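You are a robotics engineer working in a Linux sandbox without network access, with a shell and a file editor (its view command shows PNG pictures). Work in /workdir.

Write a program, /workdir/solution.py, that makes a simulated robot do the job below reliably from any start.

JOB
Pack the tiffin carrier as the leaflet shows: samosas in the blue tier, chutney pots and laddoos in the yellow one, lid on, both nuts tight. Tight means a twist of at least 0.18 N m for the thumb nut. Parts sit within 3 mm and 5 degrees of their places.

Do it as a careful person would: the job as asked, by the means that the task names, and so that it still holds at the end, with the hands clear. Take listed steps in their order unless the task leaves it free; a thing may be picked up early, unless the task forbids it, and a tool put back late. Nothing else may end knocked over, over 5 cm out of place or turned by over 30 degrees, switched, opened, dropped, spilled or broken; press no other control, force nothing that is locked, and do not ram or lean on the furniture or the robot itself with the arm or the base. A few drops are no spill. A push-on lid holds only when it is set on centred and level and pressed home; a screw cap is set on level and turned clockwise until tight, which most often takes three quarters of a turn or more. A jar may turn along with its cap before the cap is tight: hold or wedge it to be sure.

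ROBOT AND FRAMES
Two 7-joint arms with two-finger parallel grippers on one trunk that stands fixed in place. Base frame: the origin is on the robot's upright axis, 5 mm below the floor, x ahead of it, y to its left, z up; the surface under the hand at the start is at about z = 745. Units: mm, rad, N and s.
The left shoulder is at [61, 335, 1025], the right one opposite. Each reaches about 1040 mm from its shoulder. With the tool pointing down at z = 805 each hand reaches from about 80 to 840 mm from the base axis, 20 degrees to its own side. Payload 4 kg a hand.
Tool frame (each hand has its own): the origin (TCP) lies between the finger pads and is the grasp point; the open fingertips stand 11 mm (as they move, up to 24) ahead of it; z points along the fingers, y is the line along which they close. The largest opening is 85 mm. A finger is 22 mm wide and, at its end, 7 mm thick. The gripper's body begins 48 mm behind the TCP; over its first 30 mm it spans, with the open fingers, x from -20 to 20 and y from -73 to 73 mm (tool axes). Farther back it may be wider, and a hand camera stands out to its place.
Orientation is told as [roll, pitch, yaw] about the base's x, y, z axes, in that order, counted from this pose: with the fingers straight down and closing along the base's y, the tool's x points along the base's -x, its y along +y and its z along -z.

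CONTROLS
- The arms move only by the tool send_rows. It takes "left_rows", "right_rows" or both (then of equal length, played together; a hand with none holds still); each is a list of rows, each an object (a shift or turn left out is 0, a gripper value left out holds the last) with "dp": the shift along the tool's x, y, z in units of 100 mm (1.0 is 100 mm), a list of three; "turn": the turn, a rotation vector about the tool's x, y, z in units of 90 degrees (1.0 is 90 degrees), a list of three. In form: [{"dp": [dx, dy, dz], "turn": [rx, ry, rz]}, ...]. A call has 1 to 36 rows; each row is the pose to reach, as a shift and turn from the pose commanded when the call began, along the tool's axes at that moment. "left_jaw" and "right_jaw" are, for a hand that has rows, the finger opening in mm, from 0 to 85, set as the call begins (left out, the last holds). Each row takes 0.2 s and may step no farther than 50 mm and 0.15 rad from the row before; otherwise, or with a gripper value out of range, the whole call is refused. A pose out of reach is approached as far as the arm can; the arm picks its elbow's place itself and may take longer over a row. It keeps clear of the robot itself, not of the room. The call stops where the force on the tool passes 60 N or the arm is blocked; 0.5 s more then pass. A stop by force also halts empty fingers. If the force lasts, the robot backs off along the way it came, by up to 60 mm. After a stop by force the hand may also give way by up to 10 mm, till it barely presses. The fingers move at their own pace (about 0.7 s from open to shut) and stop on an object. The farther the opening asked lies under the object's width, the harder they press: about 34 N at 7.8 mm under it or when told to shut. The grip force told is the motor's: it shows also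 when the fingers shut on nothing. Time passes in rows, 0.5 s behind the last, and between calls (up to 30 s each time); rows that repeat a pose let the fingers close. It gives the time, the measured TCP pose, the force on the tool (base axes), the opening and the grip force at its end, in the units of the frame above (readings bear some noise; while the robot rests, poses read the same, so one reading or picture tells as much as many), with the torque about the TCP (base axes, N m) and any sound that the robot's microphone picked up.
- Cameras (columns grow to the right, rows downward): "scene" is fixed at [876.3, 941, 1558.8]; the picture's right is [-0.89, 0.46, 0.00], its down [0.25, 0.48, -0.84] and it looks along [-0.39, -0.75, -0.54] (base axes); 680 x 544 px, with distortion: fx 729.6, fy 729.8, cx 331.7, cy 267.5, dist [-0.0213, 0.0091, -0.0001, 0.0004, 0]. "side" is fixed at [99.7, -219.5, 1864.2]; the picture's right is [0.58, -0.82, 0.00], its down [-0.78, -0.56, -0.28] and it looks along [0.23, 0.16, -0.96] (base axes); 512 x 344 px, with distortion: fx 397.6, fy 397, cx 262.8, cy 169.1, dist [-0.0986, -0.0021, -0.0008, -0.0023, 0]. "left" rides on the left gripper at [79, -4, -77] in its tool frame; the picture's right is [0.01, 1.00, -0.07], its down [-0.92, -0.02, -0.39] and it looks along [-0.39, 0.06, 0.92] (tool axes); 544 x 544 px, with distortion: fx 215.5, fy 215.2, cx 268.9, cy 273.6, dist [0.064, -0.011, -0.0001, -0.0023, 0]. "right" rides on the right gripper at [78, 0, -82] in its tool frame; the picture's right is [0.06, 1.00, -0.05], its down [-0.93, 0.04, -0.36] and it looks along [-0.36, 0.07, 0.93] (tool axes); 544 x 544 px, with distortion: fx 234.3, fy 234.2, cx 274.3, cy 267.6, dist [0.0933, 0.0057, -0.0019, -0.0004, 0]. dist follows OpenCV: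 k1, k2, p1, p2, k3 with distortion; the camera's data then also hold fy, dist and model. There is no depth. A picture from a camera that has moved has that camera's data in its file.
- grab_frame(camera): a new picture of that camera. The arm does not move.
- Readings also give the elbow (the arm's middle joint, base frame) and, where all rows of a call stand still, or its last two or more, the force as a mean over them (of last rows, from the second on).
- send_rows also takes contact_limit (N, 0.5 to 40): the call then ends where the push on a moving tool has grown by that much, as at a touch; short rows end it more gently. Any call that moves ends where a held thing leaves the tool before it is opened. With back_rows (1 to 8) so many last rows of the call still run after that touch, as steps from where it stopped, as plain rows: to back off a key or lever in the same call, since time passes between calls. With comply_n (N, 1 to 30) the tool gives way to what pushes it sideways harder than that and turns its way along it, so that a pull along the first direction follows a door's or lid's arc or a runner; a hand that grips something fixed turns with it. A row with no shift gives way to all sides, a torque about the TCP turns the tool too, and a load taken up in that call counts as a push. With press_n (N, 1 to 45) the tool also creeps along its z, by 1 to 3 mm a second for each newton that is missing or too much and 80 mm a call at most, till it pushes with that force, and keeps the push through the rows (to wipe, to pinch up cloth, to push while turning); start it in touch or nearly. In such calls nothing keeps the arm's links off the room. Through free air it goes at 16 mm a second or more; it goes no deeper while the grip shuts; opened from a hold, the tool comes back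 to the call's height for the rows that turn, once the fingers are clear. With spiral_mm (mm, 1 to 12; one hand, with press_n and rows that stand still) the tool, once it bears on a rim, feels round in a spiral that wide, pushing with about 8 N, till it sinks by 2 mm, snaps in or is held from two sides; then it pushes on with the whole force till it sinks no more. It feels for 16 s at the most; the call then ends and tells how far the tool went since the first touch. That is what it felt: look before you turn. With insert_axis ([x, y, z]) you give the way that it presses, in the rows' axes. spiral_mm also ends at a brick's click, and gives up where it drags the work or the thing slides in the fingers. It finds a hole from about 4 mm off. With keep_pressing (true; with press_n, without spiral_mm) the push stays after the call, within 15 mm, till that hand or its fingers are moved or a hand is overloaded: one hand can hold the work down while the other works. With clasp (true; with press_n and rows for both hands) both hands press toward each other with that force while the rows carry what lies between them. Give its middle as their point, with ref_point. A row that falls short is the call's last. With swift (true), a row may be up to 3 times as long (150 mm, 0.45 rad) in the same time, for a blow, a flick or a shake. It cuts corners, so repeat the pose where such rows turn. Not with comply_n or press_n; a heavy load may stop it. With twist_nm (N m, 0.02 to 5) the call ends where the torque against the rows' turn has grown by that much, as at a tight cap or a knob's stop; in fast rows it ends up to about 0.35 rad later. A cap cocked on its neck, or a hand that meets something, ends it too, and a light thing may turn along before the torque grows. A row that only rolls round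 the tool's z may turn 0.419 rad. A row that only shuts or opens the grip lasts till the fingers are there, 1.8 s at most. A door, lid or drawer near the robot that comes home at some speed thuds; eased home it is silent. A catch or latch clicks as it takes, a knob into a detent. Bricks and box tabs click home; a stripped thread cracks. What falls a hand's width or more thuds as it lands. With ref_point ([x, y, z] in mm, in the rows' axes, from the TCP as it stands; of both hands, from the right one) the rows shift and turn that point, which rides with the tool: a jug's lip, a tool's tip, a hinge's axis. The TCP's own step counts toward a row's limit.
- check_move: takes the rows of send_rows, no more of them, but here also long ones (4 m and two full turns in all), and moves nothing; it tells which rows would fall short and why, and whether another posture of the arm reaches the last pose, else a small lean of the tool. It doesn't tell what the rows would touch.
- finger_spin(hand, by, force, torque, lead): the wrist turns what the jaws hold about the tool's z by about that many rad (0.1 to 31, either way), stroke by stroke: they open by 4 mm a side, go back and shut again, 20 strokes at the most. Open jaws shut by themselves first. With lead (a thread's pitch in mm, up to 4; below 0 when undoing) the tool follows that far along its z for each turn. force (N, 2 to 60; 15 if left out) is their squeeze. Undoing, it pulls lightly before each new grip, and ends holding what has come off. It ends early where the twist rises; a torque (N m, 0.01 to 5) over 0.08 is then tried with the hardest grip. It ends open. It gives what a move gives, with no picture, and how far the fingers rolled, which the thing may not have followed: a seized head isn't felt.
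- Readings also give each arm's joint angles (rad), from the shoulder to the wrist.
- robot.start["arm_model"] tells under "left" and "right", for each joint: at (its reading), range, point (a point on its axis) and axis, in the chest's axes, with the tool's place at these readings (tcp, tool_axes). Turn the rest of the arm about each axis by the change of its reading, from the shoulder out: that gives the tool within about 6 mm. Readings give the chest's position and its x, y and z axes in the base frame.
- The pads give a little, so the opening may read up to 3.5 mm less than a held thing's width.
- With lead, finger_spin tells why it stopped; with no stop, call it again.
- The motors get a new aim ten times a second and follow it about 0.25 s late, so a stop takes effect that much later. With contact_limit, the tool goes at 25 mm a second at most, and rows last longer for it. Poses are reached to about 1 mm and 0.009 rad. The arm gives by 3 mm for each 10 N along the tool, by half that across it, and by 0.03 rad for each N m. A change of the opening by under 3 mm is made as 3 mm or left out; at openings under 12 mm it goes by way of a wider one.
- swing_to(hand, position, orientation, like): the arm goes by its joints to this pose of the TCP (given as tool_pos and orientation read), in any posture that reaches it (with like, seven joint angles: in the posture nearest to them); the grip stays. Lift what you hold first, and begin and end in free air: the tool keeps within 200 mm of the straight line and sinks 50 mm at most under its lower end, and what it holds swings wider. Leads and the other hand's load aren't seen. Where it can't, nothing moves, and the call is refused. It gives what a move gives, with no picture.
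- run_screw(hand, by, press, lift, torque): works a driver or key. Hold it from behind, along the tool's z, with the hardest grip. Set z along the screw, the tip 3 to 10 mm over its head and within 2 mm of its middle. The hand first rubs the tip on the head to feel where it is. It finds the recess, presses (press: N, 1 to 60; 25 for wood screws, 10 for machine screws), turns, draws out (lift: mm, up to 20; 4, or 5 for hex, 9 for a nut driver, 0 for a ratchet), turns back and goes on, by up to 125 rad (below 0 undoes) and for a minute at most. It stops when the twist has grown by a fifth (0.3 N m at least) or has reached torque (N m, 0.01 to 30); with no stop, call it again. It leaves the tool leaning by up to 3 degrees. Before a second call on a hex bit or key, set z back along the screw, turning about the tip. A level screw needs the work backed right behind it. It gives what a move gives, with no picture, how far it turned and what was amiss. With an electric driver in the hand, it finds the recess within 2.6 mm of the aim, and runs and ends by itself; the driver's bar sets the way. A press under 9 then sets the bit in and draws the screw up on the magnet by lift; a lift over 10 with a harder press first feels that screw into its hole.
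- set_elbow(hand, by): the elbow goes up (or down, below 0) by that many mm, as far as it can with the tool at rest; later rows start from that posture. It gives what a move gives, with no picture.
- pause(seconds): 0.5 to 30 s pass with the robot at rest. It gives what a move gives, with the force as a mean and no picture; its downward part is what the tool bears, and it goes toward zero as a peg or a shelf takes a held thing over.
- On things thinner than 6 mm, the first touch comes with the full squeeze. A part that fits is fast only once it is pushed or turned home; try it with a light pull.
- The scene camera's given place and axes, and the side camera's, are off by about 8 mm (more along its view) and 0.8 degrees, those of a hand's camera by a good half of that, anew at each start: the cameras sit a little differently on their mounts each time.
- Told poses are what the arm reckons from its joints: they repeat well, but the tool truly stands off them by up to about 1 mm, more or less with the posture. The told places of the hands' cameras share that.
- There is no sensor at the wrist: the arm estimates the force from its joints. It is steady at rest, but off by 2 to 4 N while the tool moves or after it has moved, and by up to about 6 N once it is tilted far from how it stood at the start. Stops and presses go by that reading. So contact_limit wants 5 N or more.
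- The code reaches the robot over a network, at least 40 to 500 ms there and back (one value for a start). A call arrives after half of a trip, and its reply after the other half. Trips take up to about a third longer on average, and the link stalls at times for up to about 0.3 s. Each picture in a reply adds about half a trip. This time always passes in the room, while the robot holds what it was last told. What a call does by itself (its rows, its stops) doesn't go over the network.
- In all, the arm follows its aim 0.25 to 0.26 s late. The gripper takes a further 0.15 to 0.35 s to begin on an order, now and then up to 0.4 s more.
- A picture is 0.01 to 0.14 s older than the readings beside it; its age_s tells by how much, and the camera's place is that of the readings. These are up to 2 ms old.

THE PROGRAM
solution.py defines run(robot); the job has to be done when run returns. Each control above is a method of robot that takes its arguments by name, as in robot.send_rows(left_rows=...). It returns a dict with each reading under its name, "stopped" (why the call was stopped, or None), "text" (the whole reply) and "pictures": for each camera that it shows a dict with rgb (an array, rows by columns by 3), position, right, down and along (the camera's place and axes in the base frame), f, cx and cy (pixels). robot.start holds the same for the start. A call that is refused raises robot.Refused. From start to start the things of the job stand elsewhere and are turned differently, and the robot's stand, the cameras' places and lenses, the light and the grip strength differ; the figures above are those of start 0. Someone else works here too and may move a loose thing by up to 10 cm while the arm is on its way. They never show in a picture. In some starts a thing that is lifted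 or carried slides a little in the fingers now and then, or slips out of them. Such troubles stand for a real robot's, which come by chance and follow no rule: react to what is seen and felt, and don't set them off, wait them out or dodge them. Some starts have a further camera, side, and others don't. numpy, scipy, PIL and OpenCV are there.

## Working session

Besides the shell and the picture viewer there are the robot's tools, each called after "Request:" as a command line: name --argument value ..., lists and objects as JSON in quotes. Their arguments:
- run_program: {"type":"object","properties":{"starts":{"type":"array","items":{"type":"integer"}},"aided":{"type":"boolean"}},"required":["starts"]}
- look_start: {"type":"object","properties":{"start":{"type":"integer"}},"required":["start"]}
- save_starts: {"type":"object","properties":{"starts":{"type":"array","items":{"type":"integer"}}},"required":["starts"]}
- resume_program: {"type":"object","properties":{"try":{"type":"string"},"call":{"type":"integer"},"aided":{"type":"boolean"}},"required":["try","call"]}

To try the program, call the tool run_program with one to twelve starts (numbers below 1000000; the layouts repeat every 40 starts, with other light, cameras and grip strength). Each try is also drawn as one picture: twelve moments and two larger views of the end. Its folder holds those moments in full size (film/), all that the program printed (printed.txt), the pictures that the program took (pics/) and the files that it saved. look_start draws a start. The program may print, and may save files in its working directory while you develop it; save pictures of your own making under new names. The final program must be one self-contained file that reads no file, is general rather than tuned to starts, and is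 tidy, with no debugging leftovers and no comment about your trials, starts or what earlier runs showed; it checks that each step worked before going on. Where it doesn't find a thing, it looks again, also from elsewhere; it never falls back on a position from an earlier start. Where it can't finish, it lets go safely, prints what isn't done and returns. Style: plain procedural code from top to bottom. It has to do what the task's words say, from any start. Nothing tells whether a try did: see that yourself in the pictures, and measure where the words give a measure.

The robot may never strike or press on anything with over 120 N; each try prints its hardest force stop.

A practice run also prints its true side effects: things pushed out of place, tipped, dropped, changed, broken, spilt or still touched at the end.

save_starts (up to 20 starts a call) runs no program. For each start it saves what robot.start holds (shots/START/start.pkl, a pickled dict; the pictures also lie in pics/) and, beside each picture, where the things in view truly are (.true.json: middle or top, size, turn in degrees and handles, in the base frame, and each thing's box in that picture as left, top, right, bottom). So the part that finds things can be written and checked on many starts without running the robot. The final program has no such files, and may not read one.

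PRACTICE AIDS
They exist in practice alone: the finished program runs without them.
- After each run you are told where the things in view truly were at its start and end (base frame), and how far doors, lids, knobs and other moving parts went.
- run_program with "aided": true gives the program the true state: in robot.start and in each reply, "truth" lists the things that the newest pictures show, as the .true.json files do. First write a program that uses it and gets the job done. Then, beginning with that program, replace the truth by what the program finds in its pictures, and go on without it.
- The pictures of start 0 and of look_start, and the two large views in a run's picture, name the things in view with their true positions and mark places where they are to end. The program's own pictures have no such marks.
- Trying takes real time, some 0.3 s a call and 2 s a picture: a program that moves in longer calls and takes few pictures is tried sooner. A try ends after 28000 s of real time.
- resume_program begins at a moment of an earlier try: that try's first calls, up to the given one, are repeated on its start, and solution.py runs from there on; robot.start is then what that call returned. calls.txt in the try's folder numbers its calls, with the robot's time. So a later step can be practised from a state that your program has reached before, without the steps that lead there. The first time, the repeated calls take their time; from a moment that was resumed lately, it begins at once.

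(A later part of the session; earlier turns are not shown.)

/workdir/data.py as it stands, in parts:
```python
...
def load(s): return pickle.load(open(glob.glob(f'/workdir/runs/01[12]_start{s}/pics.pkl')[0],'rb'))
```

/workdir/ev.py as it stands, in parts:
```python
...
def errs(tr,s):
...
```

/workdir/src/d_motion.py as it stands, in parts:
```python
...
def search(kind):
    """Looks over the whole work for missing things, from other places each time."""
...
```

```bash
cd /workdir && cat src/z_debug.py; cat ev.py; cat fl.sh lg.sh dl.sh nl.sh mk.sh; ls runs | tail -15; ls runs/052_start50 | head -50
```

```text
import pickle, time, traceback
_LOG=[]; _PICS=[]; _T={'truth':[]}; _N={}
np.set_printoptions(precision=1,suppress=True,linewidth=200)
_NAMES={'tiffin frame':'frame','blue tier':'blue','yellow tier':'yellow','samosa':'samosa','chutney pot':'pot','laddoo':'laddoo','tiffin lid':'lid','thumb nut':'nut'}
def _log(*a): _LOG.append('%d %.0f p%d %s'%(_N.get('calls',0),state.reading['clock'],len(_PICS),'  '*_N.get('depth',0))+' '.join(str(x) for x in a))
def _err(t):
    H={'frame':105.6,'lid':39}.get(t.kind,SHAPES[t.kind].height); best=None
    for q in _T['truth']:
        if _NAMES.get(q['name'])!=t.kind: continue
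        cc=np.array(q['centre'],float); y=np.radians(q['yaw']); c=at(t,[0,0,H/2])
        if t.kind=='samosa': y+=np.pi/2; cc-=5.65*state.scale*heading(y)
        per=SHAPES[t.kind].period
        e=np.r_[c-cc,np.degrees(wrap(bearing(t.R[:,0])-y,per)) if per else 0,q['tilt']]
        if best is None or norm(e[:3])<norm(best[:3]): best=e
    return '' if best is None else ' E%s'%best
def _d(t):
    if isinstance(t,SimpleNamespace):
        if hasattr(t,'kind'): return '%s%s y%.1f t%.1f s%.2f%s'%(t.kind,t.p,np.degrees(bearing(t.R[:,0])),np.degrees(tilt(t)),t.score,'P' if t.packed else '')+_err(t)
        if hasattr(t,'grip'): return 'way(%s c%.0f %s lean%.2f to %s%s)'%(t.hand,t.cost,t.grip.name,norm(lean_of(-t.grip.R[:,2])),t.place.anchor.kind,at(t.place.anchor,t.place.local))
        return ''
    if isinstance(t,(list,tuple)): return '[%d]'%len(t)
    if isinstance(t,np.ndarray): return str(t) if t.shape==(3,) else ''
    return str(t)[:70]
def _wrap(name,enter=False,extra=None):
    if name not in globals(): return
    f=globals()[name]
    def g(*a,**k):
        if enter: _log('>'+name,*map(_d,a))
        if name in ('pack','tighten_nuts'):
            pickle.dump({k:v for k,v in vars(state).items() if k!='robot'},open('state_%d.pkl'%_N.get('calls',0),'wb'))
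        _N['depth']=_N.get('depth',0)+1
        try: r=f(*a,**k)
        finally: _N['depth']-=1
        key=name+('' if r is None or (len(r) if isinstance(r,list) else r) else '!'); _N[key]=_N.get(key,0)+1
        _log(name,*([] if enter else map(_d,a)),'=',_d(r),extra(*a,**k) if extra else ''); return r
    globals()[name]=g
_wrap('nudge',True,lambda t,w:' '.join(_T.pop('sq',[])))
for _n in ('pack','push','pick_up','set_down','put_into_carrier','feel_in','search','tighten','tighten_nuts'): _wrap(_n,True)
for _n in ('locate','plan','plan_push','plan_nudge','inspect_part','forget','unwind','look_round','find_lie','find_pot_lid'): _wrap(_n)
_wrap('detect_leaning',extra=lambda k,p:_d(state.things[-1]))
_wrap('locate_carrier',extra=lambda p:_d(state.stack[0]))
_wrap('inspect',extra=lambda h,R=None:' '.join('%s%s'%(min(((t.p-at(q.anchor,q.local))@spin(bearing(q.anchor.R@q.local)) for q in places_for(t.kind)),key=norm),'P' if t.packed else '-') for t in state.things if t.kind in CONTENTS[state.stack[-1].kind] and apart(t.p,the('frame').p)<100)+_rel())
_wrap('fit_in_hand',extra=lambda h,p:'%s in%s'%(_d(state.held),state.in_hand[0]))
_ms=mean_squeeze
def mean_squeeze(h,n):
    f=_ms(h,n); _T.setdefault('sq',[]).append(('L%.2f' if n>4 else '%.1f')%f); return f
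_wrap('lift_gently',extra=lambda h,w:'D%.2f %s'%(w-_T['jaw'],' '.join(_T.pop('sq',[]))))
_wrap('settle',extra=lambda h,p,R,l=0:'e%s %s'%(measured(h)[0]-p,rotation_vector(measured(h)[1]@R.T)*1e3))
_wrap('first_look',extra=lambda:'scale %.3f board %.1f\n'%(state.scale,state.board)+'\n'.join(map(_d,state.things)))
def _tr(*a):
    tr=_T['truth']; f=[q for q in tr if 'frame' in q['name']]
    if not f: return ''
    f=f[0]; Rf=spin(np.radians(f['yaw']))
    return 'TRUE %s y%s nuts%s %s'%(f['centre'][:2],f['yaw'],[(q['centre'][2],(q['yaw']-f['yaw'])%360) for q in sorted(tr,key=lambda q:-q['centre'][1]) if 'nut' in q['name'] and 'thumb' in q['name']],[q['foot_top_z'] for q in tr if q['name'] in ('yellow tier','tiffin lid')])
def _probe(ts,an,step,jaw,**k):
    o=' '.join('%s a%.2f T%.2f F%.0f w%.0f'%(t.hand[0],t.angle,state.reading[t.hand+'_torque'][2],norm(state.reading[t.hand+'_wrist_force']),opening(t.hand)) for t in ts)
    return o+' '+str(k.get('twist_nm',''))
_wrap('roll',extra=_probe); _wrap('reach_for_nut'); _wrap('run_down'); _wrap('pull_tight')
_wrap('look_at_nuts',extra=lambda n:'gaps%s '%(np.array([nut_gap(t) for t in n]))+_tr())
_let_go=let_go
def let_go(hand,grip):
    t=state.held; p,R=measured(hand); _T['rel']=(t,p+R@state.in_hand[0],R*[1,-np.sign(state.in_hand[0][1]),1]); _let_go(hand,grip)
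def _rel():
    if 'rel' not in _T: return ''
    if _T['rel'][0].kind=='frame': return ''
    t,p,R=_T.pop('rel'); g=min((at(q.anchor,q.local) for q in places_for(t.kind)),key=lambda g:norm(g-p))
    return ' REL aim%s fall%s'%((p-g)@R,(t.p-p)@R)
_cross=cross
def cross(hand,p,R,jaw=None):
    global _goal
    _goal=(p,R); return _cross(hand,p,R,jaw)
_arrived=arrived
def arrived(hand,p,R):
    r=_arrived(hand,p,R)
    if not r: _log('SHORT',hand,p,measured(hand)[0],rotation_vector(measured(hand)[1]@R.T)*1e3,state.reading[hand+'_joint angles'],reachable(hand,p,R),'%.2f'%winding(hand,p,R))
    return r
class _Robot:
    def __init__(s,r): s.r=r; s.start=r.start; s.Refused=r.Refused
    def __getattr__(s,n):
        def f(**k):
            if _N.get('calls',0)>_T.get('limit',2200) or state.__dict__.get('reading',s.start)['clock']-s.start['clock']>_T.get('tlimit',4200): raise RuntimeError('LIMIT')
            r=getattr(s.r,n)(**k); _N['calls']=_N.get('calls',0)+1
            _T['ey']=min(_T.get('ey',(0,)),(r['right_elbow'][1],_N['calls'])) if 'right_elbow' in r else _T.get('ey',(0,)); _T['el']=max(_T.get('el',(0,)),(r['left_elbow'][1],_N['calls'])) if 'left_elbow' in r else _T.get('el',(0,))
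            if n=='set_elbow': _N['elbow!']=_N.get('elbow!',0)+1; _log('ELBOW',k['hand'],state.reading[k['hand']+'_elbow'],r[k['hand']+'_elbow'],r[k['hand']+'_joint angles'][:3],np.array(r[k['hand']+'_tool_pos'])-state.aim[k['hand']][0])
            if 'was blocked' in (r.get('stopped') or ''): _N['BLOCKED!']=_N.get('BLOCKED!',0)+1
            if n=='grab_frame':
                h=k['camera']; _T['truth']=r.get('truth',[]); c={a:b for a,b in r['pictures'][h].items() if a!='rgb'}
                c.update(tool=measured(h),jaw=opening(h),hand=h,truth=_T['truth'],call=_N['calls'],things=pickle.dumps((state.things,state.held,state.stack))); _PICS.append(c)
            elif n!='check_move':
                h=k.get('hand') or ('left' if 'left_rows' in k else 'right'); o={a:(round(b,1) if isinstance(b,float) and b>1 else b) for a,b in k.items() if not a.endswith('rows')}
                _T['jaw']=k.get(h+'_jaw',_T.get('jaw')); tail=r['text'].split(']]')[-1].strip()
                if tail or r['stopped'] or (o and (len(k.get(h+'_rows',[]))<=4 or list(o)!=[h+'_jaw'])):
                    _log('.',h[0],o,r[h+'_tool_pos'],'F',r[h+'_wrist_force'],'T',r[h+'_torque'][2],'j%.2f'%r[h+'_joint angles'][6] if n=='finger_spin' else '','w',r[h+'_grip_width'],r[h+'_finger_force'],(tail or r['stopped'] or '')[:150].replace('\n',' '))
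            return r
        return f
_do_job=do_job
def do_job():
    try: _do_job()
    except Exception: _LOG.append(traceback.format_exc()); print(traceback.format_exc()[-500:]); raise
_run=run
def run(robot):
    t0=time.process_time()
    try: _run(_Robot(robot))
    except Exception: _LOG.append(traceback.format_exc()); print(traceback.format_exc()[-500:])
    open('log.txt','w').write('\n'.join(_LOG)+'\n')
    pickle.dump((_PICS,{k:v for k,v in vars(state).items() if k!='robot'}),open('dbg.pkl','wb'))
    print('cpu %.0f'%(time.process_time()-t0),_T.get('ey'),_T.get('el'),{k:v for k,v in _N.items() if '!' in k or k in('settle','search','unwind','set_down','look_round')})
import sys,glob,pickle,numpy as np
np.set_printoptions(precision=1,suppress=True,linewidth=200)
def hd(a): return np.array([np.cos(a),np.sin(a)])
def errs(tr,s):
    g=lambda n:[q for q in tr if q['name']==n]; out={}
    for n,tier,angs,r in (('samosa','blue tier',(45,135,225,315),42.2),('chutney pot','yellow tier',(45,225),43.35),('laddoo','yellow tier',(135,315),43.0)):
        T=g(tier)
        if not T: continue
        T=T[0]
        for q in g(n):
            c=np.array(q['centre'][:2],float)-T['centre'][:2]; y=q['yaw']+90
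            if n=='samosa': c-=5.65*s*hd(np.radians(y))
            if np.hypot(*c)>75 or not -12<q['centre'][2]-T['centre'][2]<8: continue
            a=min(angs,key=lambda a:np.hypot(*(c-r*s*hd(np.radians(a+T['yaw']))))); b=np.radians(a+T['yaw']); e=c-r*s*hd(b)
            out[n[0]+str(a)]=np.array([e@hd(b),e@hd(b+np.pi/2),(y-a-T['yaw']+60)%120-60 if n=='samosa' else 0,q['tilt']])
    return out
for pat in sys.argv[1:]:
  for d in sorted(glob.glob('/workdir/runs/'+pat+('' if 'start' in pat else '*'))):
    P,S=pickle.load(open(d+'/dbg.pkl','rb')); last={}; hist={}; ev=[]
    for c in P:
        for k,e in errs(c['truth'],S['scale']).items():
            if k in last and (np.hypot(*(e-last[k])[:2])>2.3 or abs(e-last[k])[2:].max()>2.5): ev.append('  call %d %s %s -> %s'%(c['call'],k,last[k],e)); hist[k]=[]; last[k]=e
            last.setdefault(k,e); hist.setdefault(k,[]).append(e)
    F={k:np.mean(v[-12:],0) for k,v in hist.items()}
    print(d[14:],' '.join('%s %.1f/%.0f%s'%(k[0],np.hypot(*e[:2]),abs(e[2:]).max(),'!!' if np.hypot(*e[:2])>2.7 or abs(e[2:]).max()>4 else '') for k,e in F.items()))
    if ev: print('\n'.join(ev[:12]))
#!/bin/sh
./lg.sh $1 $2 $3 400 | sed -e "s/{'\(left\|right\)_jaw': \([0-9.]*\)} \[[^]]*\] F \[[^]]*\] T [-0-9.]*/jaw \2/; s/^\([0-9]*\) [0-9]* /\1 /; s/{'contact_limit': \([0-9]*\)}/lim\1/; s/; the commanded.*//" | cut -c1-${4:-150}
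#!/bin/sh
# lg.sh run from to
awk -v a=${2:-0} -v b=${3:-99999} '$1+0>=a && $1+0<=b' $(ls -d runs/$1* | head -1)/log.txt | grep -vE 'locate_carrier.*= True|>put_into|>pick_up|(pick_up|put_into_carrier|feel_in|pack) = True|locate (blue|yellow|frame|lid).*P E.*True|locate (blue|yellow|frame|lid).*P \[.*True' | sed -e 's/\[ */[/g; s/  */ /g; s/stopped in row/STOP/; s/the force on the tool changed.*/contact/' | uniq | cut -c1-${4:-170}
#!/bin/sh
./lg.sh $1 ${2:-0} ${3:-9999} 400 | grep -vE 'settle|fit_in_hand|lift_gently|_jaw|contact_limit.*[0-9] *$|look_round|>set_down|>feel_in|>nudge|>push|put_into_carrier|P E.*True|^[a-z]' | sed -e "s/^\([0-9]*\) [0-9]* /\1 /; s/{'contact_limit': \([0-9]*\)}/lim\1/; s/; the commanded.*//; s/\([0-9][0-9]*\)\.[0-9]\?\([] ]\)/\1\2/g" | awk '{k=$1 $3 $NF; if(k!=p || $3!="locate") print; p=k}' | cut -c1-${4:-140}
#!/bin/sh
awk '/>tighten_nuts/{f=1} f' $(ls -d runs/$1* | head -1)/log.txt | grep -vE 'settle|contact_limit|locate|_jaw|0.38 (37|0) = None' | sed -e "s/\.0\([],) ]\)/\1/g; s/  */ /g; s/^\([0-9]*\) \([0-9]*\) p[0-9]* /\1 \2 /; s/roll \[.\] \[.\]//; s/stopped in row \([0-9]*\) (\(.\)[a-z]* hand): the torque grew by the amount asked; [a-z]*/TQ\2/; s/look_at_nuts.*= True/look/" | cut -c1-${2:-170}
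#!/bin/sh
cd /workdir
if [ "$1" = final ]; then cat src/[a-y]_*.py > solution.py; else cat src/[a-y]_*.py $1 src/z_debug.py > solution.py; fi
python3 -m py_compile solution.py
050_start86
051_start6
051_start86
052_start2
052_start42
052_start45
052_start47
052_start50
052_start56
052_start81
052_start86
052_start89
052_start90
052_start94
052_start95
calls.txt
dbg.pkl
film
film.png
log.txt
pics
printed.txt
solution.py
state_112.pkl
state_143.pkl
state_400.pkl
state_429.pkl
state_564.pkl
state_654.pkl
state_683.pkl
state_752.pkl
```

```bash
cd /workdir && cat > /tmp/a.py <<'E'
import pickle,sys,numpy as np
sys.argv=sys.argv[:1]
from ev import errs
P,S=pickle.load(open('runs/052_start50/dbg.pkl','rb'))
for c in P:
    if c['call']<640: continue
    f=[q for q in c['truth'] if 'frame' in q['name']]
    print(c['call'],[(q['centre'],q['yaw']) for q in f], {k:np.round(v[:2],0).tolist() for k,v in errs(c['truth'],S['scale']).items() if k[0] in 'l'})
E
PYTHONPATH=. python3 /tmp/a.py; ./nl.sh 052_start50 150 | head -70
```

```text
641 [([589.0, -23.0, 808.0], -61.0)] {'l315': [-1.0, -1.0]}
642 [([589.0, -23.0, 808.0], -61.0)] {'l315': [-1.0, -1.0]}
644 [([589.0, -23.0, 808.0], -61.0)] {'l315': [-1.0, -1.0]}
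652 [([589.0, -23.0, 808.0], -61.0)] {'l135': [1.0, -0.0], 'l315': [-1.0, -1.0]}
654 [([589.0, -23.0, 808.0], -61.0)] {'l135': [1.0, -0.0], 'l315': [-1.0, -1.0]}
656 [([589.0, -23.0, 808.0], -61.0)] {'l135': [1.0, -0.0], 'l315': [-1.0, -1.0]}
658 [([589.0, -23.0, 808.0], -61.0)] {'l135': [1.0, -0.0], 'l315': [-1.0, -1.0]}
660 [([589.0, -23.0, 808.0], -61.0)] {'l135': [1.0, -0.0], 'l315': [-1.0, -1.0]}
662 [([589.0, -23.0, 808.0], -61.0)] {'l135': [1.0, -0.0], 'l315': [-1.0, -1.0]}
664 [([589.0, -23.0, 808.0], -61.0)] {'l135': [1.0, -0.0], 'l315': [-1.0, -1.0]}
670 [([589.0, -23.0, 808.0], -61.0)] {'l135': [1.0, -0.0], 'l315': [-1.0, -1.0]}
681 [([589.0, -24.0, 808.0], -62.0)] {'l135': [1.0, 1.0], 'l315': [-1.0, -1.0]}
683 [([589.0, -24.0, 808.0], -62.0)] {'l135': [1.0, 1.0], 'l315': [-1.0, -1.0]}
685 [([589.0, -24.0, 808.0], -62.0)] {'l135': [1.0, 1.0], 'l315': [-1.0, -1.0]}
687 [([589.0, -24.0, 808.0], -62.0)] {'l135': [1.0, 1.0], 'l315': [-1.0, -1.0]}
693 [([589.0, -24.0, 808.0], -62.0)] {'l135': [1.0, 1.0], 'l315': [-1.0, -1.0]}
695 [([589.0, -24.0, 808.0], -62.0)] {'l135': [1.0, 1.0], 'l315': [-1.0, -1.0]}
707 [([590.0, -24.0, 808.0], -62.0)] {'l135': [1.0, 1.0], 'l315': [-1.0, -0.0]}
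709 [([590.0, -24.0, 808.0], -62.0)] {'l135': [1.0, 1.0], 'l315': [-1.0, -0.0]}
713 [([590.0, -24.0, 808.0], -62.0)] {'l135': [1.0, 1.0], 'l315': [-1.0, -0.0]}
715 [([590.0, -24.0, 808.0], -62.0)] {'l135': [1.0, 1.0], 'l315': [-1.0, -0.0]}
721 [([590.0, -24.0, 808.0], -62.0)] {'l135': [1.0, 1.0], 'l315': [-1.0, -0.0]}
727 [([590.0, -24.0, 808.0], -62.0)] {'l135': [1.0, 1.0], 'l315': [-1.0, -0.0]}
729 [([590.0, -24.0, 808.0], -62.0)] {'l135': [1.0, 1.0], 'l315': [-1.0, -0.0]}
731 [([590.0, -24.0, 808.0], -62.0)] {'l135': [1.0, 1.0], 'l315': [-1.0, -0.0]}
733 [([590.0, -24.0, 808.0], -62.0)] {'l135': [1.0, 1.0], 'l315': [-1.0, -0.0]}
739 [([590.0, -24.0, 808.0], -62.0)] {'l135': [1.0, 1.0], 'l315': [-1.0, -0.0]}
741 [([590.0, -24.0, 808.0], -62.0)] {'l135': [1.0, 1.0], 'l315': [-1.0, -0.0]}
750 [([590.0, -24.0, 808.0], -62.0)] {'l135': [1.0, 1.0], 'l315': [-1.0, -0.0]}
752 [([590.0, -24.0, 808.0], -62.0)] {'l135': [1.0, 1.0], 'l315': [-1.0, -0.0]}
754 [([590.0, -24.0, 808.0], -62.0)] {'l135': [1.0, 1.0], 'l315': [-1.0, -0.0]}
756 [([590.0, -24.0, 808.0], -62.0)] {'l135': [1.0, 1.0], 'l315': [-1.0, -0.0]}
853 [([589.0, -25.0, 808.0], -63.0)] {'l135': [8.0, -3.0], 'l315': [-5.0, 0.0]}
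855 [([589.0, -25.0, 808.0], -63.0)] {'l135': [8.0, -3.0], 'l315': [-5.0, 0.0]}
752 1012 >tighten_nuts
756 1014 look gaps[7.6 7.2] TRUE [590, -24] y-62 nuts[(863, 249), (863, 73)] [[802, 843], [843, 884]]
763 1027 reach_for_nut = True 
766 1037 reach_for_nut = True 
768 1045  0.22 0 = None l a2.03 T-0.16 F2 w26 r a2.03 T0.10 F1 w26 0.27
770 1054  0.22 0 = None l a2.03 T-0.08 F2 w26 r a2.03 T0.09 F1 w26 0.27
772 1061  0.22 0 = None l a2.03 T-0.16 F1 w26 r a2.03 T-0.02 F2 w26 0.27
774 1068  0.22 0 = None l a2.03 T-0.02 F1 w26 r a2.03 T0.08 F2 w26 0.27
776 1078  0.22 0 = None l a2.03 T-0.07 F1 w26 r a2.03 T0.00 F1 w26 0.27
778 1084  0.22 0 = TQl l a0.55 T-0.02 F3 w26 r a0.55 T-0.02 F2 w26 0.27
778 1084 run_down [2] = True 
781 1092  0.04 0 = None l a0.40 T-0.17 F2 w26 0.3
782 1095  0.04 0 = None r a2.10 T0.04 F2 w26 0.3
784 1102  0.22 0 = None l a2.03 T-0.04 F3 w26 r a2.03 T0.08 F3 w26 0.27
786 1110  0.22 0 = None l a2.03 T-0.27 F1 w26 r a2.03 T0.03 F5 w26 0.27
788 1116  0.22 0 = TQl l a0.62 T0.04 F2 w26 r a0.63 T0.07 F3 w26 0.27
788 1116 run_down [2] = True 
791 1124  0.04 0 = None l a0.40 T-0.20 F1 w26 0.3
792 1127  0.04 0 = None r a2.10 T0.11 F1 w26 0.3
794 1134  0.22 0 = None l a2.03 T-0.08 F2 w26 r a2.03 T0.01 F1 w26 0.27
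796 1142  0.22 0 = None l a2.03 T-0.16 F1 w26 r a2.03 T0.06 F2 w26 0.27
798 1149  0.22 0 = None l a2.03 T-0.07 F2 w26 r a2.03 T0.01 F1 w26 0.27
800 1157  0.22 0 = None l a2.03 T-0.18 F3 w26 r a2.03 T0.09 F3 w26 0.27
802 1166  0.22 0 = None l a2.03 T-0.12 F2 w26 r a2.03 T0.08 F3 w26 0.27
804 1173  0.22 0 = None l a2.03 T0.00 F2 w26 r a2.03 T0.03 F1 w26 0.27
806 1182  0.22 0 = None l a2.03 T-0.11 F2 w26 r a2.03 T0.17 F2 w26 0.27
808 1190  0.22 0 = None l a2.03 T-0.08 F3 w26 r a2.03 T0.15 F3 w26 0.27
810 1197  0.22 0 = None l a2.03 T-0.07 F4 w26 r a2.03 T0.06 F3 w26 0.27
812 1204  0.22 0 = None l a2.03 T-0.07 F3 w26 r a2.03 T0.05 F4 w26 0.27
814 1212  0.22 0 = None l a2.03 T-0.07 F1 w26 r a2.03 T0.02 F2 w26 0.27
816 1221  0.22 0 = None l a2.03 T-0.04 F2 w26 r a2.03 T0.02 F2 w26 0.27
818 1230  0.22 0 = None l a2.03 T-0.09 F1 w26 r a2.03 T0.18 F2 w26 0.27
820 1236  0.22 0 = TQr l a0.59 T-0.05 F2 w26 r a0.57 T-0.09 F3 w26 0.27
820 1236 run_down [2] = True 
823 1244  0.04 0 = None l a0.40 T-0.13 F1 w26 0.3
824 1245  0.04 0 = TQr r a1.72 T-0.21 F2 w26 0.3
827 1250  0.04 0 = TQr r a1.72 T-0.24 F1 w26 0.3
830 1256  0.04 0 = TQr r a1.71 T-0.05 F2 w26 0.3
832 1263  0.22 0 = None l a2.03 T-0.09 F3 w26 0.27
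834 1270  0.22 0 = TQl l a0.80 T-0.34 F3 w26 0.27
834 1270 run_down [1] = True 
837 1276  0.04 0 = TQl l a-0.00 T-0.36 F2 w26 0.3
840 1281  0.04 0 = TQl l a0.01 T-0.30 F1 w26 0.3
843 1286  0.04 0 = TQl l a0.01 T-0.26 F1 w26 0.3
843 1286 pull_tight [2] = True 
849 1298 ELBOW right [241, -560, 1327.9] [173.9, -421, 1420] [-0.621, 0.363, -0.833] [-2.1 0.3 0.8]
849 1298 . r {'hand': 'right', 'by': 96.8} [463.1, -338.4, 1022.2] F [0.2, -1.3, 1.2] T 0.03 w 40.3 0.1 
851 1302 ELBOW left [241.9, -14, 1186.1] [260, 119.8, 1329.1] [0.833, 0.752, 0.614] [0.2 0.1 0.2]
851 1302 . l {'hand': 'left', 'by': 149.5} [548.1, 55.8, 908.2] F [-1.4, -0.1, 0.7] T -0.15 w 40 0 
855 1309 look gaps[1.2 0.8] TRUE [589, -25] y-63 nuts[(856, 314), (856, 118)] [[802, 843], [843, 884]]
855 1309 tighten_nuts = True 
```

```bash
cd /workdir && awk '($1+0>=756 && $1+0<=770) || ($1+0>=842)' runs/052_start50/log.txt | cut -c1-220; sed -n '756,768p;843,856p' runs/052_start50/calls.txt | cut -c1-200; ls runs/052_start50/film; cat runs/052_start50/printed.txt
```

```text
756 1014 p160       locate lid[590.2 -24.  842.4] y-61.6 t0.0 s0.71P E[ 0.2 -0.  -0.2  0.4  0. ] [2] = True 
756 1014 p160     locate_carrier [2] = True frame[590.9 -24.2 752. ] y-62.0 t0.0 s0.67P E[ 0.9 -0.2 -0.9  0.   0. ]
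756 1014 p160     locate nut[547.7  55.1 855.9] y0.2 t0.0 s0.90P E[0.7 0.1 0.2 0.  0. ] [2] = True 
756 1014 p160     locate nut[ 632.6 -102.5  855.5] y0.2 t0.0 s0.90P E[ 0.6  0.5 -0.1  0.   0. ] [2] = True 
756 1014 p160   look_at_nuts [2] = True gaps[7.6 7.2] TRUE [590.0, -24.0] y-62.0 nuts[(863.0, 249.0), (863.0, 73.0)] [[802.0, 843.0], [843.0, 884.0]]
762 1024 p160     settle right [ 632.5 -103.1  900.3]  = None e[-0.4 -0.3  0.1] [-0.  -2.   5.1]
763 1024 p160     . r {'contact_limit': 6} [632.2, -103.6, 877.0] F [0.7, 0.2, 2.7] T 0.18  w 40.3 0.1 
763 1027 p160   reach_for_nut  = True 
765 1035 p160     settle left [547.7  55.6 901.4]  = None e[ 0.4 -0.   0.3] [0.  0.  2.5]
766 1035 p160     . l {'contact_limit': 6} [547.9, 55.8, 878.1] F [-0.8, 0.0, 3.3] T -0.12  w 40.3 0.0 
766 1037 p160   reach_for_nut  = True 
767 1037 p160         . l {'left_jaw': 37.0, 'right_jaw': 37.0} [547.8, 55.4, 878.1] F [-1.4, -0.5, 0.4] T -0.11  w 37.1 0.2 
767 1039 p160       roll [2] [2] 0.38 37 = None l a0.00 T-0.11 F2 w37 r a0.00 T-0.05 F3 w37 
768 1039 p160         . l {'twist_nm': 0.27, 'left_jaw': 0.0, 'right_jaw': 0.0} [548.0, 55.8, 878.2] F [-1.2, -1.0, 1.2] T -0.16  w 25.9 36.0 
768 1045 p160       roll [2] [2] 0.22 0 = None l a2.03 T-0.16 F2 w26 r a2.03 T0.10 F1 w26 0.27
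769 1045 p160         . l {'left_jaw': 37.0, 'right_jaw': 37.0} [547.6, 55.4, 878.3] F [-1.5, -0.1, 0.8] T -0.16  w 36.8 0.0 
769 1048 p160       roll [2] [2] 0.38 37 = None l a0.00 T-0.16 F2 w37 r a0.00 T0.13 F1 w37 
770 1048 p160         . l {'twist_nm': 0.27, 'left_jaw': 0.0, 'right_jaw': 0.0} [547.7, 55.7, 877.9] F [-1.2, 0.2, 1.7] T -0.08  w 25.6 35.4 
770 1054 p160       roll [2] [2] 0.22 0 = None l a2.03 T-0.08 F2 w26 r a2.03 T0.09 F1 w26 0.27
842 1283 p160       . l {'left_jaw': 0.0, 'right_jaw': 0.0} [547.9, 55.8, 878.0] F [-2.6, -0.7, 0.5] T -0.01  w 25.9 36.0 
842 1284 p160     roll [2] [2] 0.38 0 = None l a0.00 T-0.01 F3 w26 r a1.70 T-0.17 F3 w26 
843 1284 p160       . l {'twist_nm': 0.3, 'left_jaw': 0.0} [547.9, 55.7, 878.0] F [0.4, 0.5, 0.5] T -0.26  w 25.9 35.4 stopped in row 5 (left hand): the torque grew by the amount asked; the commanded pose is now the meas
843 1286 p160     roll [1] [1] 0.04 0 = stopped in row 5 (left hand): the torque grew by the amount asked; the l a0.01 T-0.26 F1 w26 0.3
843 1286 p160   pull_tight [2] = True 
849 1298 p160     ELBOW right [241.0, -560.0, 1327.9] [173.9, -421.0, 1420.0] [-0.621, 0.363, -0.833] [-2.1  0.3  0.8]
849 1298 p160     . r {'hand': 'right', 'by': 96.8} [463.1, -338.4, 1022.2] F [0.2, -1.3, 1.2] T 0.03  w 40.3 0.1 
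851 1302 p160     ELBOW left [241.9, -14.0, 1186.1] [260.0, 119.8, 1329.1] [0.833, 0.752, 0.614] [0.2 0.1 0.2]
851 1302 p160     . l {'hand': 'left', 'by': 149.5} [548.1, 55.8, 908.2] F [-1.4, -0.1, 0.7] T -0.15  w 40.0 0.0 
855 1309 p162       locate lid[589.7 -25.4 842.8] y-62.7 t0.0 s0.70P E[-0.3 -0.4  0.2  0.3  0. ] [2] = True 
855 1309 p162     locate_carrier [2] = True frame[589.7 -25.5 752.3] y-62.4 t0.0 s0.67P E[ 0.7 -0.5 -0.6  0.6  0. ]
855 1309 p162     locate nut[548.7  53.9 849.9] y-0.9 t0.0 s0.88P E[ 0.7 -1.1  1.2  0.   0. ] [2] = True 
855 1309 p162     locate nut[ 630.6 -105.   849.5] y-0.9 t0.0 s0.86P E[0.6 0.  0.8 0.  0. ] [2] = True 
855 1309 p162   look_at_nuts [2] = True gaps[1.2 0.8] TRUE [589.0, -25.0] y-63.0 nuts[(856.0, 314.0), (856.0, 118.0)] [[802.0, 843.0], [843.0, 884.0]]
855 1309 p162 tighten_nuts = True 
756 1014.4 s grab_frame
757 1016.6 s send_rows
758 1018.2 s send_rows
759 1019.7 s send_rows
760 1021.3 s send_rows
761 1022.9 s send_rows
762 1024.5 s send_rows
763 1026.8 s send_rows
764 1033.2 s send_rows
765 1034.8 s send_rows
766 1037.1 s send_rows
767 1039.3 s send_rows
768 1044.7 s send_rows
843 1285.9 s send_rows
844 1287.9 s send_rows
845 1289.5 s send_rows
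846 1291.4 s send_rows
847 1293.0 s send_rows
848 1298.4 s send_rows
849 1300.7 s set_elbow
850 1301.9 s send_rows
851 1304.5 s set_elbow
852 1307.9 s send_rows
853 1308.0 s grab_frame
854 1309.3 s send_rows
855 1309.3 s grab_frame
856 1311.8 s send_rows
00_0s.png
01_36s.png
02_98s.png
03_142s.png
04_202s.png
05_316s.png
06_435s.png
07_666s.png
08_778s.png
09_914s.png
10_1127s.png
11_1320s.png
The tiffin carrier is packed and both nuts are tight.
cpu 32 (-560.0, 848) (459.9, 2) {'elbow!': 3, 'set_down': 5, 'settle': 15}
```

```bash
cd /workdir && cp solution.py /tmp/sol_dbg.py && cat > solution.py <<'E'
def run(robot):
    for cam in ("scene","left"):
        r=robot.grab_frame(camera=cam)
        print([(q['name'][:3],q['centre'],q['tilt']) for q in r['truth'] if q['name'] in ('laddoo','yellow tier','thumb nut')])
E
```

```text
(no output)
```

Request:
resume_program --try "052_start50" --call 820 --aided true

```text
start 50: the program ran to its end; ended at 1236 s after 2 calls; force stops 0; side effects: tiffin nut is still touched; tiffin nut is still touched; picture: runs/053_start50/film.png
truly, at the start (base frame, mm): tiffin frame middle [729.0, -94.0, 808.0], turned -97.0 degrees; blue tier middle [583.0, -344.0, 773.0], turned 15.0 degrees; yellow tier middle [830.0, -414.0, 773.0], turned 163.0 degrees; samosa middle [640.0, 76.0, 763.0], turned 164.0 degrees; samosa middle [593.0, -16.0, 763.0], turned -159.0 degrees; samosa middle [804.0, -295.0, 763.0], turned -153.0 degrees; samosa middle [566.0, -189.0, 763.0], turned 91.0 degrees; chutney pot middle [688.0, 307.0, 765.0], turned 60.0 degrees; laddoo middle [699.0, 162.0, 769.0], turned 64.0 degrees; chutney pot middle [638.0, 194.0, 769.0], turned -136.0 degrees; laddoo middle [644.0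, 140.0, 769.0], turned -113.0 degrees; tiffin lid middle [814.0, 153.0, 773.0], turned -137.0 degrees; thumb nut middle [567.0, 192.0, 760.0], turned -173.0 degrees; thumb nut middle [755.0, -211.0, 760.0], turned 11.0 degrees; grey pastry board middle [695.0, -83.0, 748.0], turned -96.0 degrees
truly, at the end (base frame, mm): tiffin frame middle [590.0, -24.0, 808.0], turned -62.0 degrees; blue tier middle [590.0, -24.0, 781.0], turned 118.0 degrees; yellow tier middle [590.0, -24.0, 823.0], turned -62.0 degrees; samosa middle [540.0, -6.0, 775.0], turned 71.0 degrees; samosa middle [574.0, -71.0, 775.0], turned 163.0 degrees; samosa middle [603.0, 25.0, 775.0], turned -16.0 degrees; samosa middle [626.0, -41.0, 775.0], turned 133.0 degrees; chutney pot middle [634.0, -36.0, 822.0], turned -81.0 degrees; laddoo middle [603.0, 21.0, 822.0], turned -46.0 degrees; chutney pot middle [546.0, -11.0, 822.0], turned 102.0 degrees; laddoo middle [576.0, -65.0, 822.0], turned -85.0 degrees; tiffin lid middle [590.0, -24.0, 864.0], turned 118.0 degrees; thumb nut middle [548.0, 55.0, 857.0], turned 69.0 degrees; thumb nut middle [632.0, -104.0, 856.0], turned 58.0 degrees; grey pastry board middle [695.0, -83.0, 748.0], turned -96.0 degrees; tiffin carrier leaflet middle [1072.0, -71.0, 888.0], turned -84.0 degrees
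[('yel', [590.0, -24.0, 823.0], 0), ('lad', [603.0, 21.0, 822.0], 0), ('lad', [576.0, -65.0, 822.0], 0), ('thu', [548.0, 55.0, 857.0], 0), ('thu', [632.0, -104.0, 856.0], 0)]
[('yel', [590.0, -24.0, 823.0], 0), ('lad', [603.0, 21.0, 822.0], 0), ('lad', [576.0, -65.0, 822.0], 0), ('thu', [548.0, 55.0, 857.0], 0), ('thu', [632.0, -104.0, 856.0], 0)]
```

Request:
resume_program --try "052_start50" --call 843 --aided true

```text
start 50: the program ran to its end; ended at 1286 s after 2 calls; force stops 0; side effects: tiffin nut is still touched; tiffin nut is still touched; picture: runs/054_start50/film.png
truly, at the start (base frame, mm): tiffin frame middle [729.0, -94.0, 808.0], turned -97.0 degrees; blue tier middle [583.0, -344.0, 773.0], turned 15.0 degrees; yellow tier middle [830.0, -414.0, 773.0], turned 163.0 degrees; samosa middle [640.0, 76.0, 763.0], turned 164.0 degrees; samosa middle [593.0, -16.0, 763.0], turned -159.0 degrees; samosa middle [804.0, -295.0, 763.0], turned -153.0 degrees; samosa middle [566.0, -189.0, 763.0], turned 91.0 degrees; chutney pot middle [688.0, 307.0, 765.0], turned 60.0 degrees; laddoo middle [699.0, 162.0, 769.0], turned 64.0 degrees; chutney pot middle [638.0, 194.0, 769.0], turned -136.0 degrees; laddoo middle [644.0, 140.0, 769.0], turned -113.0 degrees; tiffin lid middle [814.0, 153.0, 773.0], turned -137.0 degrees; thumb nut middle [567.0, 192.0, 760.0], turned -173.0 degrees; thumb nut middle [755.0, -211.0, 760.0], turned 11.0 degrees; grey pastry board middle [695.0, -83.0, 748.0], turned -96.0 degrees
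truly, at the end (base frame, mm): tiffin frame middle [590.0, -25.0, 808.0], turned -63.0 degrees; blue tier middle [589.0, -24.0, 781.0], turned 117.0 degrees; yellow tier middle [590.0, -24.0, 822.0], turned -63.0 degrees; tiffin lid middle [590.0, -25.0, 863.0], turned 117.0 degrees; thumb nut middle [548.0, 55.0, 856.0], turned -109.0 degrees; thumb nut middle [631.0, -105.0, 856.0], turned 55.0 degrees; grey pastry board middle [695.0, -83.0, 748.0], turned -96.0 degrees; tiffin carrier leaflet middle [1072.0, -71.0, 888.0], turned -84.0 degrees
[('yel', [590.0, -24.0, 822.0], 0), ('thu', [548.0, 55.0, 856.0], 0), ('thu', [631.0, -105.0, 856.0], 0)]
[('yel', [590.0, -24.0, 822.0], 0), ('thu', [548.0, 55.0, 857.0], 0), ('thu', [631.0, -105.0, 856.0], 0)]
```

```bash
cd /workdir && cat > solution.py <<'E'
def run(robot):
    def show(tag):
        for cam in ("left","right","side"):
            try: r=robot.grab_frame(camera=cam)
            except Exception: continue
            print(tag,cam,[(q['name'][:3],q['centre'][:2]) for q in r['truth'] if q['name'] in ('laddoo','chutney pot')])
    show('a')
    robot.send_rows(left_rows=[{}]*5,left_jaw=40); show('b')
    robot.send_rows(left_rows=[{"dp":[0,0,-0.075*k]} for k in range(1,5)]); show('c')
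    robot.send_rows(right_rows=[{}]*5,right_jaw=40); show('d')
E
```

```text
(no output)
```

Request:
resume_program --try "052_start50" --call 843 --aided true

```text
start 50: the program ran to its end; ended at 1293 s after 15 calls; force stops 0; side effects: none; picture: runs/055_start50/film.png
truly, at the start (base frame, mm): tiffin frame middle [729.0, -94.0, 808.0], turned -97.0 degrees; blue tier middle [583.0, -344.0, 773.0], turned 15.0 degrees; yellow tier middle [830.0, -414.0, 773.0], turned 163.0 degrees; samosa middle [640.0, 76.0, 763.0], turned 164.0 degrees; samosa middle [593.0, -16.0, 763.0], turned -159.0 degrees; samosa middle [804.0, -295.0, 763.0], turned -153.0 degrees; samosa middle [566.0, -189.0, 763.0], turned 91.0 degrees; chutney pot middle [688.0, 307.0, 765.0], turned 60.0 degrees; laddoo middle [699.0, 162.0, 769.0], turned 64.0 degrees; chutney pot middle [638.0, 194.0, 769.0], turned -136.0 degrees; laddoo middle [644.0, 140.0, 769.0], turned -113.0 degrees; tiffin lid middle [814.0, 153.0, 773.0], turned -137.0 degrees; thumb nut middle [567.0, 192.0, 760.0], turned -173.0 degrees; thumb nut middle [755.0, -211.0, 760.0], turned 11.0 degrees; grey pastry board middle [695.0, -83.0, 748.0], turned -96.0 degrees
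truly, at the end (base frame, mm): tiffin frame middle [589.0, -25.0, 808.0], turned -63.0 degrees; blue tier middle [589.0, -24.0, 781.0], turned 117.0 degrees; yellow tier middle [590.0, -24.0, 822.0], turned -63.0 degrees; tiffin lid middle [590.0, -25.0, 863.0], turned 117.0 degrees; thumb nut middle [548.0, 55.0, 856.0], turned -109.0 degrees; thumb nut middle [630.0, -105.0, 856.0], turned 55.0 degrees; grey pastry board middle [695.0, -83.0, 748.0], turned -96.0 degrees; tiffin carrier leaflet middle [1072.0, -71.0, 888.0], turned -84.0 degrees
a left []
a right []
a side []
b left []
b right []
b side []
c left []
c right []
c side []
d left []
d right []
d side []
```

```bash
cd /workdir && cp /tmp/sol_dbg.py solution.py && cat > /tmp/a.py <<'E'
import pickle,sys,numpy as np,glob
P,S=pickle.load(open('runs/052_start50/dbg.pkl','rb'))
for c in P[-3:]:
    print(c['call'])
    for q in c['truth']: print('  ',q['name'],q['centre'],q['yaw'],q['tilt'],q.get('foot_top_z'))
for d in sorted(glob.glob('runs/04[89]*')+glob.glob('runs/052*')):
    try: P,S=pickle.load(open(d+'/dbg.pkl','rb'))
    except: continue
    print(d,[sum(q['name'] in('laddoo','samosa','chutney pot') for q in c['truth']) for c in P[-4:]],end='; ')
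E
python3 /tmp/a.py
```

```text
756
   tiffin frame [590.0, -24.0, 808.0] -62.0 0 [752.0, 863.0]
   blue tier [589.0, -23.0, 781.0] 119.0 0 [760.0, 802.0]
   yellow tier [590.0, -23.0, 823.0] -62.0 0 [802.0, 843.0]
   samosa [541.0, -7.0, 775.0] 72.0 0 [764.0, 786.0]
   samosa [575.0, -71.0, 775.0] 164.0 0 [764.0, 786.0]
   samosa [603.0, 26.0, 775.0] -15.0 0 [764.0, 786.0]
   samosa [626.0, -39.0, 775.0] 134.0 0 [764.0, 786.0]
   chutney pot [634.0, -36.0, 822.0] -80.0 0 [806.0, 838.0]
   laddoo [602.0, 21.0, 822.0] -45.0 0 [806.0, 838.0]
   chutney pot [546.0, -10.0, 822.0] 103.0 0 [806.0, 838.0]
   laddoo [577.0, -65.0, 822.0] -84.0 0 [806.0, 838.0]
   tiffin lid [590.0, -24.0, 863.0] 118.0 0 [843.0, 884.0]
   thumb nut [547.0, 55.0, 863.0] -173.0 0 [856.0, 871.0]
   thumb nut [632.0, -103.0, 863.0] 11.0 0 [856.0, 871.0]
   grey pastry board [695.0, -83.0, 748.0] -96.0 0 [744.0, 752.0]
853
   tiffin frame [589.0, -25.0, 808.0] -63.0 0 [752.0, 863.0]
   blue tier [589.0, -24.0, 781.0] 117.0 0 [760.0, 802.0]
   yellow tier [590.0, -24.0, 822.0] -63.0 0 [802.0, 843.0]
   samosa [540.0, -5.0, 775.0] 70.0 0 [764.0, 786.0]
   samosa [575.0, -72.0, 775.0] 162.0 0 [764.0, 786.0]
   samosa [603.0, 25.0, 775.0] -17.0 0 [764.0, 786.0]
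   samosa [625.0, -42.0, 775.0] 132.0 0 [764.0, 786.0]
   chutney pot [634.0, -37.0, 822.0] -82.0 0 [806.0, 838.0]
   laddoo [609.0, 25.0, 822.0] -46.0 0 [806.0, 838.0]
   chutney pot [547.0, -9.0, 822.0] 102.0 0 [806.0, 838.0]
   laddoo [578.0, -62.0, 822.0] -85.0 0 [806.0, 838.0]
   tiffin lid [590.0, -25.0, 863.0] 117.0 0 [843.0, 884.0]
   thumb nut [548.0, 55.0, 856.0] -109.0 0 [849.0, 864.0]
   thumb nut [630.0, -105.0, 856.0] 55.0 0 [849.0, 864.0]
   grey pastry board [695.0, -83.0, 748.0] -96.0 0 [744.0, 752.0]
855
   tiffin frame [589.0, -25.0, 808.0] -63.0 0 [752.0, 863.0]
   blue tier [589.0, -24.0, 781.0] 117.0 0 [760.0, 802.0]
   yellow tier [590.0, -24.0, 822.0] -63.0 0 [802.0, 843.0]
   samosa [540.0, -5.0, 775.0] 70.0 0 [764.0, 786.0]
   samosa [575.0, -72.0, 775.0] 162.0 0 [764.0, 786.0]
   samosa [603.0, 25.0, 775.0] -17.0 0 [764.0, 786.0]
   samosa [625.0, -42.0, 775.0] 132.0 0 [764.0, 786.0]
   chutney pot [634.0, -37.0, 822.0] -82.0 0 [806.0, 838.0]
   laddoo [609.0, 25.0, 822.0] -46.0 0 [806.0, 838.0]
   chutney pot [547.0, -9.0, 822.0] 102.0 0 [806.0, 838.0]
   laddoo [578.0, -62.0, 822.0] -85.0 0 [806.0, 838.0]
   tiffin lid [590.0, -25.0, 863.0] 117.0 0 [843.0, 884.0]
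   thumb nut [548.0, 55.0, 856.0] -109.0 0 [849.0, 864.0]
   thumb nut [630.0, -105.0, 856.0] 55.0 0 [849.0, 864.0]
   grey pastry board [695.0, -83.0, 748.0] -96.0 0 [744.0, 752.0]
runs/048_start8 [8, 8, 8, 8]; runs/049_start124 [8, 8, 8, 8]; runs/049_start131 [8, 8, 8, 8]; runs/049_start137 [8, 8, 8, 8]; runs/049_start44 [8, 8, 8, 8]; runs/049_start51 [8, 8, 8, 8]; runs/049_start58 [8, 8, 8, 8]; runs/049_start81 [8, 8, 8, 8]; runs/049_start86 [8, 8, 8, 8]; runs/049_start89 [8, 8, 8, 8]; runs/049_start92 [8, 8, 8, 8]; runs/049_start93 [8, 8, 8, 8]; runs/049_start99 [8, 8, 8, 8]; runs/052_start2 [8, 8, 8, 8]; runs/052_start42 [8, 8, 8, 8]; runs/052_start45 [8, 8, 8, 8]; runs/052_start47 [8, 8, 8, 8]; runs/052_start50 [8, 8, 8, 8]; runs/052_start56 [8, 8, 8, 8]; runs/052_start81 [8, 8, 8, 8]; runs/052_start86 [8, 8, 8, 8]; runs/052_start89 [8, 8, 8, 8]; runs/052_start90 [8, 8, 8, 8]; runs/052_start94 [8, 8, 8, 8]; runs/052_start95 [8, 8, 8, 8]; 
```

```bash
cd /workdir && cat > solution.py <<'E'
import numpy as np
from scipy.spatial.transform import Rotation
def run(robot):
    def show(tag):
        for cam in ("left","right"):
            r=robot.grab_frame(camera=cam)
            print(tag,cam,[(q['name'][:3],q['centre'][:2]) for q in r['truth'] if q['name'] in ('laddoo','chutney pot')])
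    r=robot.send_rows(left_rows=[{}]*5,left_jaw=40,right_rows=[{}]*5,right_jaw=40)
    up=[{"dp":[0,0,-0.075*k]} for k in range(1,9)]
    r=robot.send_rows(left_rows=up,right_rows=up); show('c')
    rows={}
    for h,s in (('left',1),('right',-1)):
        R=Rotation.from_euler('xyz',r[h+'_orientation']).as_matrix()@np.diag([-1,1,-1])
        rows[h+'_rows']=[{"dp":(np.array([0,s*0.15*k,0.03*k])@R).tolist()} for k in range(1,11)]
    robot.send_rows(**rows); show('d')
E
```

```text
(no output)
```

Request:
resume_program --try "052_start50" --call 843 --aided true

```text
start 50: the program ran to its end; ended at 1293 s after 7 calls; force stops 0; side effects: none; picture: runs/056_start50/film.png
truly, at the start (base frame, mm): tiffin frame middle [729.0, -94.0, 808.0], turned -97.0 degrees; blue tier middle [583.0, -344.0, 773.0], turned 15.0 degrees; yellow tier middle [830.0, -414.0, 773.0], turned 163.0 degrees; samosa middle [640.0, 76.0, 763.0], turned 164.0 degrees; samosa middle [593.0, -16.0, 763.0], turned -159.0 degrees; samosa middle [804.0, -295.0, 763.0], turned -153.0 degrees; samosa middle [566.0, -189.0, 763.0], turned 91.0 degrees; chutney pot middle [688.0, 307.0, 765.0], turned 60.0 degrees; laddoo middle [699.0, 162.0, 769.0], turned 64.0 degrees; chutney pot middle [638.0, 194.0, 769.0], turned -136.0 degrees; laddoo middle [644.0, 140.0, 769.0], turned -113.0 degrees; tiffin lid middle [814.0, 153.0, 773.0], turned -137.0 degrees; thumb nut middle [567.0, 192.0, 760.0], turned -173.0 degrees; thumb nut middle [755.0, -211.0, 760.0], turned 11.0 degrees; grey pastry board middle [695.0, -83.0, 748.0], turned -96.0 degrees
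truly, at the end (base frame, mm): tiffin frame middle [590.0, -25.0, 808.0], turned -63.0 degrees; blue tier middle [589.0, -24.0, 781.0], turned 117.0 degrees; yellow tier middle [590.0, -24.0, 822.0], turned -63.0 degrees; tiffin lid middle [590.0, -25.0, 863.0], turned 117.0 degrees; thumb nut middle [548.0, 55.0, 856.0], turned -109.0 degrees; thumb nut middle [631.0, -105.0, 856.0], turned 55.0 degrees; grey pastry board middle [695.0, -83.0, 748.0], turned -96.0 degrees
c left []
c right []
d left []
d right []
```

```bash
cd /workdir && cp /tmp/sol_dbg.py solution.py && cat > sh.py <<'E'
import pickle,sys,numpy as np,glob,re
pats=sys.argv[1:]; sys.argv=sys.argv[:1]
from ev import errs
for pat in pats:
  for d in sorted(glob.glob('runs/'+pat+'*')):
    try:
        if 'def withstanding' not in open(d+'/solution.py').read(): continue
        L=open(d+'/log.txt').read(); P,S=pickle.load(open(d+'/dbg.pkl','rb'))
    except Exception: continue
    m=re.search(r'^(\d+) .*look_at_nuts',L,re.M)
    if not m: continue
    k=int(m.group(1)); a=[c for c in P if c['call']<=k][-1]; b=P[-1]
    ea,eb=errs(a['truth'],S['scale']),errs(b['truth'],S['scale'])
    if not eb: continue
    D={n:np.hypot(*(ea[n]-eb[n])[:2]) for n in ea if n in eb}
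    n=max(D,key=D.get)
    fa,fb=([q for q in c['truth'] if 'frame' in q['name']][0] for c in (a,b))
    single=len(re.findall(r'roll \[1\] \[1\] 0.22',L))
    print(d[5:],n,'%.1f'%D[n],'fr',np.array(fb['centre'][:2])-fa['centre'][:2],fb['yaw']-fa['yaw'],'single',single,'pulls',L.count('pull_tight'))
E
python3 sh.py 03 04 052
```

```text
034_start0 s315 1.0 fr [-1.  0.] 0.0 single 9 pulls 1
034_start12 s45 1.7 fr [0. 1.] 3.0 single 0 pulls 1
034_start3 l315 2.2 fr [0. 1.] -1.0 single 1 pulls 1
034_start46 l135 1.0 fr [1. 0.] 0.0 single 1 pulls 1
034_start50 l315 1.5 fr [ 0. -2.] -1.0 single 1 pulls 1
034_start53 s45 0.8 fr [ 0. -2.] -1.0 single 0 pulls 1
034_start59 s45 1.4 fr [0. 1.] 0.0 single 0 pulls 1
043_start0 l315 1.5 fr [0. 0.] -1.0 single 1 pulls 1
043_start1 c225 1.4 fr [1. 0.] 0.0 single 0 pulls 1
043_start17 s315 1.0 fr [ 1. -1.] -1.0 single 2 pulls 1
043_start2 c225 1.6 fr [1. 2.] -2.0 single 1 pulls 1
043_start3 l315 2.5 fr [-1.  0.] 1.0 single 0 pulls 1
043_start41 s225 0.8 fr [0. 0.] -1.0 single 0 pulls 1
043_start42 s225 1.6 fr [0. 1.] -1.0 single 0 pulls 1
044_start44 s45 21.7 fr [-57. 168.] 21.0 single 0 pulls 1
044_start45 l135 1.2 fr [-1.  2.] -1.0 single 1 pulls 1
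044_start47 c45 2.2 fr [-1.  0.] 0.0 single 0 pulls 1
044_start48 l135 1.4 fr [-1. -1.] 0.0 single 0 pulls 1
044_start49 l135 1.4 fr [-1.  0.] -1.0 single 0 pulls 1
044_start54 l135 2.2 fr [0. 0.] 0.0 single 0 pulls 1
044_start55 s45 1.8 fr [-1.  0.] -1.0 single 1 pulls 1
044_start56 l315 1.5 fr [-1.  2.] -2.0 single 0 pulls 1
044_start58 s225 1.0 fr [0. 0.] 0.0 single 1 pulls 1
044_start81 s225 1.4 fr [-1.  0.] 0.0 single 1 pulls 1
044_start90 c45 1.8 fr [ 0. -1.] -1.0 single 0 pulls 1
049_start124 c225 1.4 fr [1. 0.] -1.0 single 0 pulls 1
049_start131 s225 1.1 fr [1. 1.] 0.0 single 0 pulls 1
049_start137 s135 1.9 fr [ 2. -1.] -1.0 single 1 pulls 1
049_start44 c45 2.2 fr [0. 1.] -1.0 single 0 pulls 1
049_start51 l135 1.0 fr [-2.  0.] 1.0 single 1 pulls 1
049_start58 s45 1.7 fr [ 0. -1.] 0.0 single 1 pulls 1
049_start86 c225 1.2 fr [0. 0.] -2.0 single 0 pulls 1
049_start89 s315 1.4 fr [0. 1.] 0.0 single 0 pulls 1
049_start92 s135 1.5 fr [-1.  1.] 0.0 single 0 pulls 1
049_start93 c225 0.8 fr [0. 0.] 1.0 single 0 pulls 1
049_start99 s135 1.3 fr [-1.  0.] -1.0 single 0 pulls 1
052_start2 s225 1.6 fr [1. 2.] -1.0 single 1 pulls 1
052_start45 s135 0.9 fr [1. 2.] -2.0 single 1 pulls 1
052_start47 l315 1.5 fr [0. 0.] -1.0 single 1 pulls 1
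052_start50 l135 8.1 fr [-1. -1.] -1.0 single 2 pulls 1
052_start56 s315 2.2 fr [-1.  1.] 0.0 single 0 pulls 1
052_start81 s135 2.2 fr [0. 0.] -1.0 single 1 pulls 1
052_start86 s45 1.2 fr [1. 0.] -2.0 single 0 pulls 1
052_start89 s45 0.8 fr [0. 0.] 1.0 single 0 pulls 1
052_start90 l315 1.5 fr [0. 1.] -1.0 single 1 pulls 1
052_start94 c225 1.4 fr [1. 0.] 0.0 single 0 pulls 1
052_start95 l315 1.0 fr [1. 0.] 0.0 single 1 pulls 1
```

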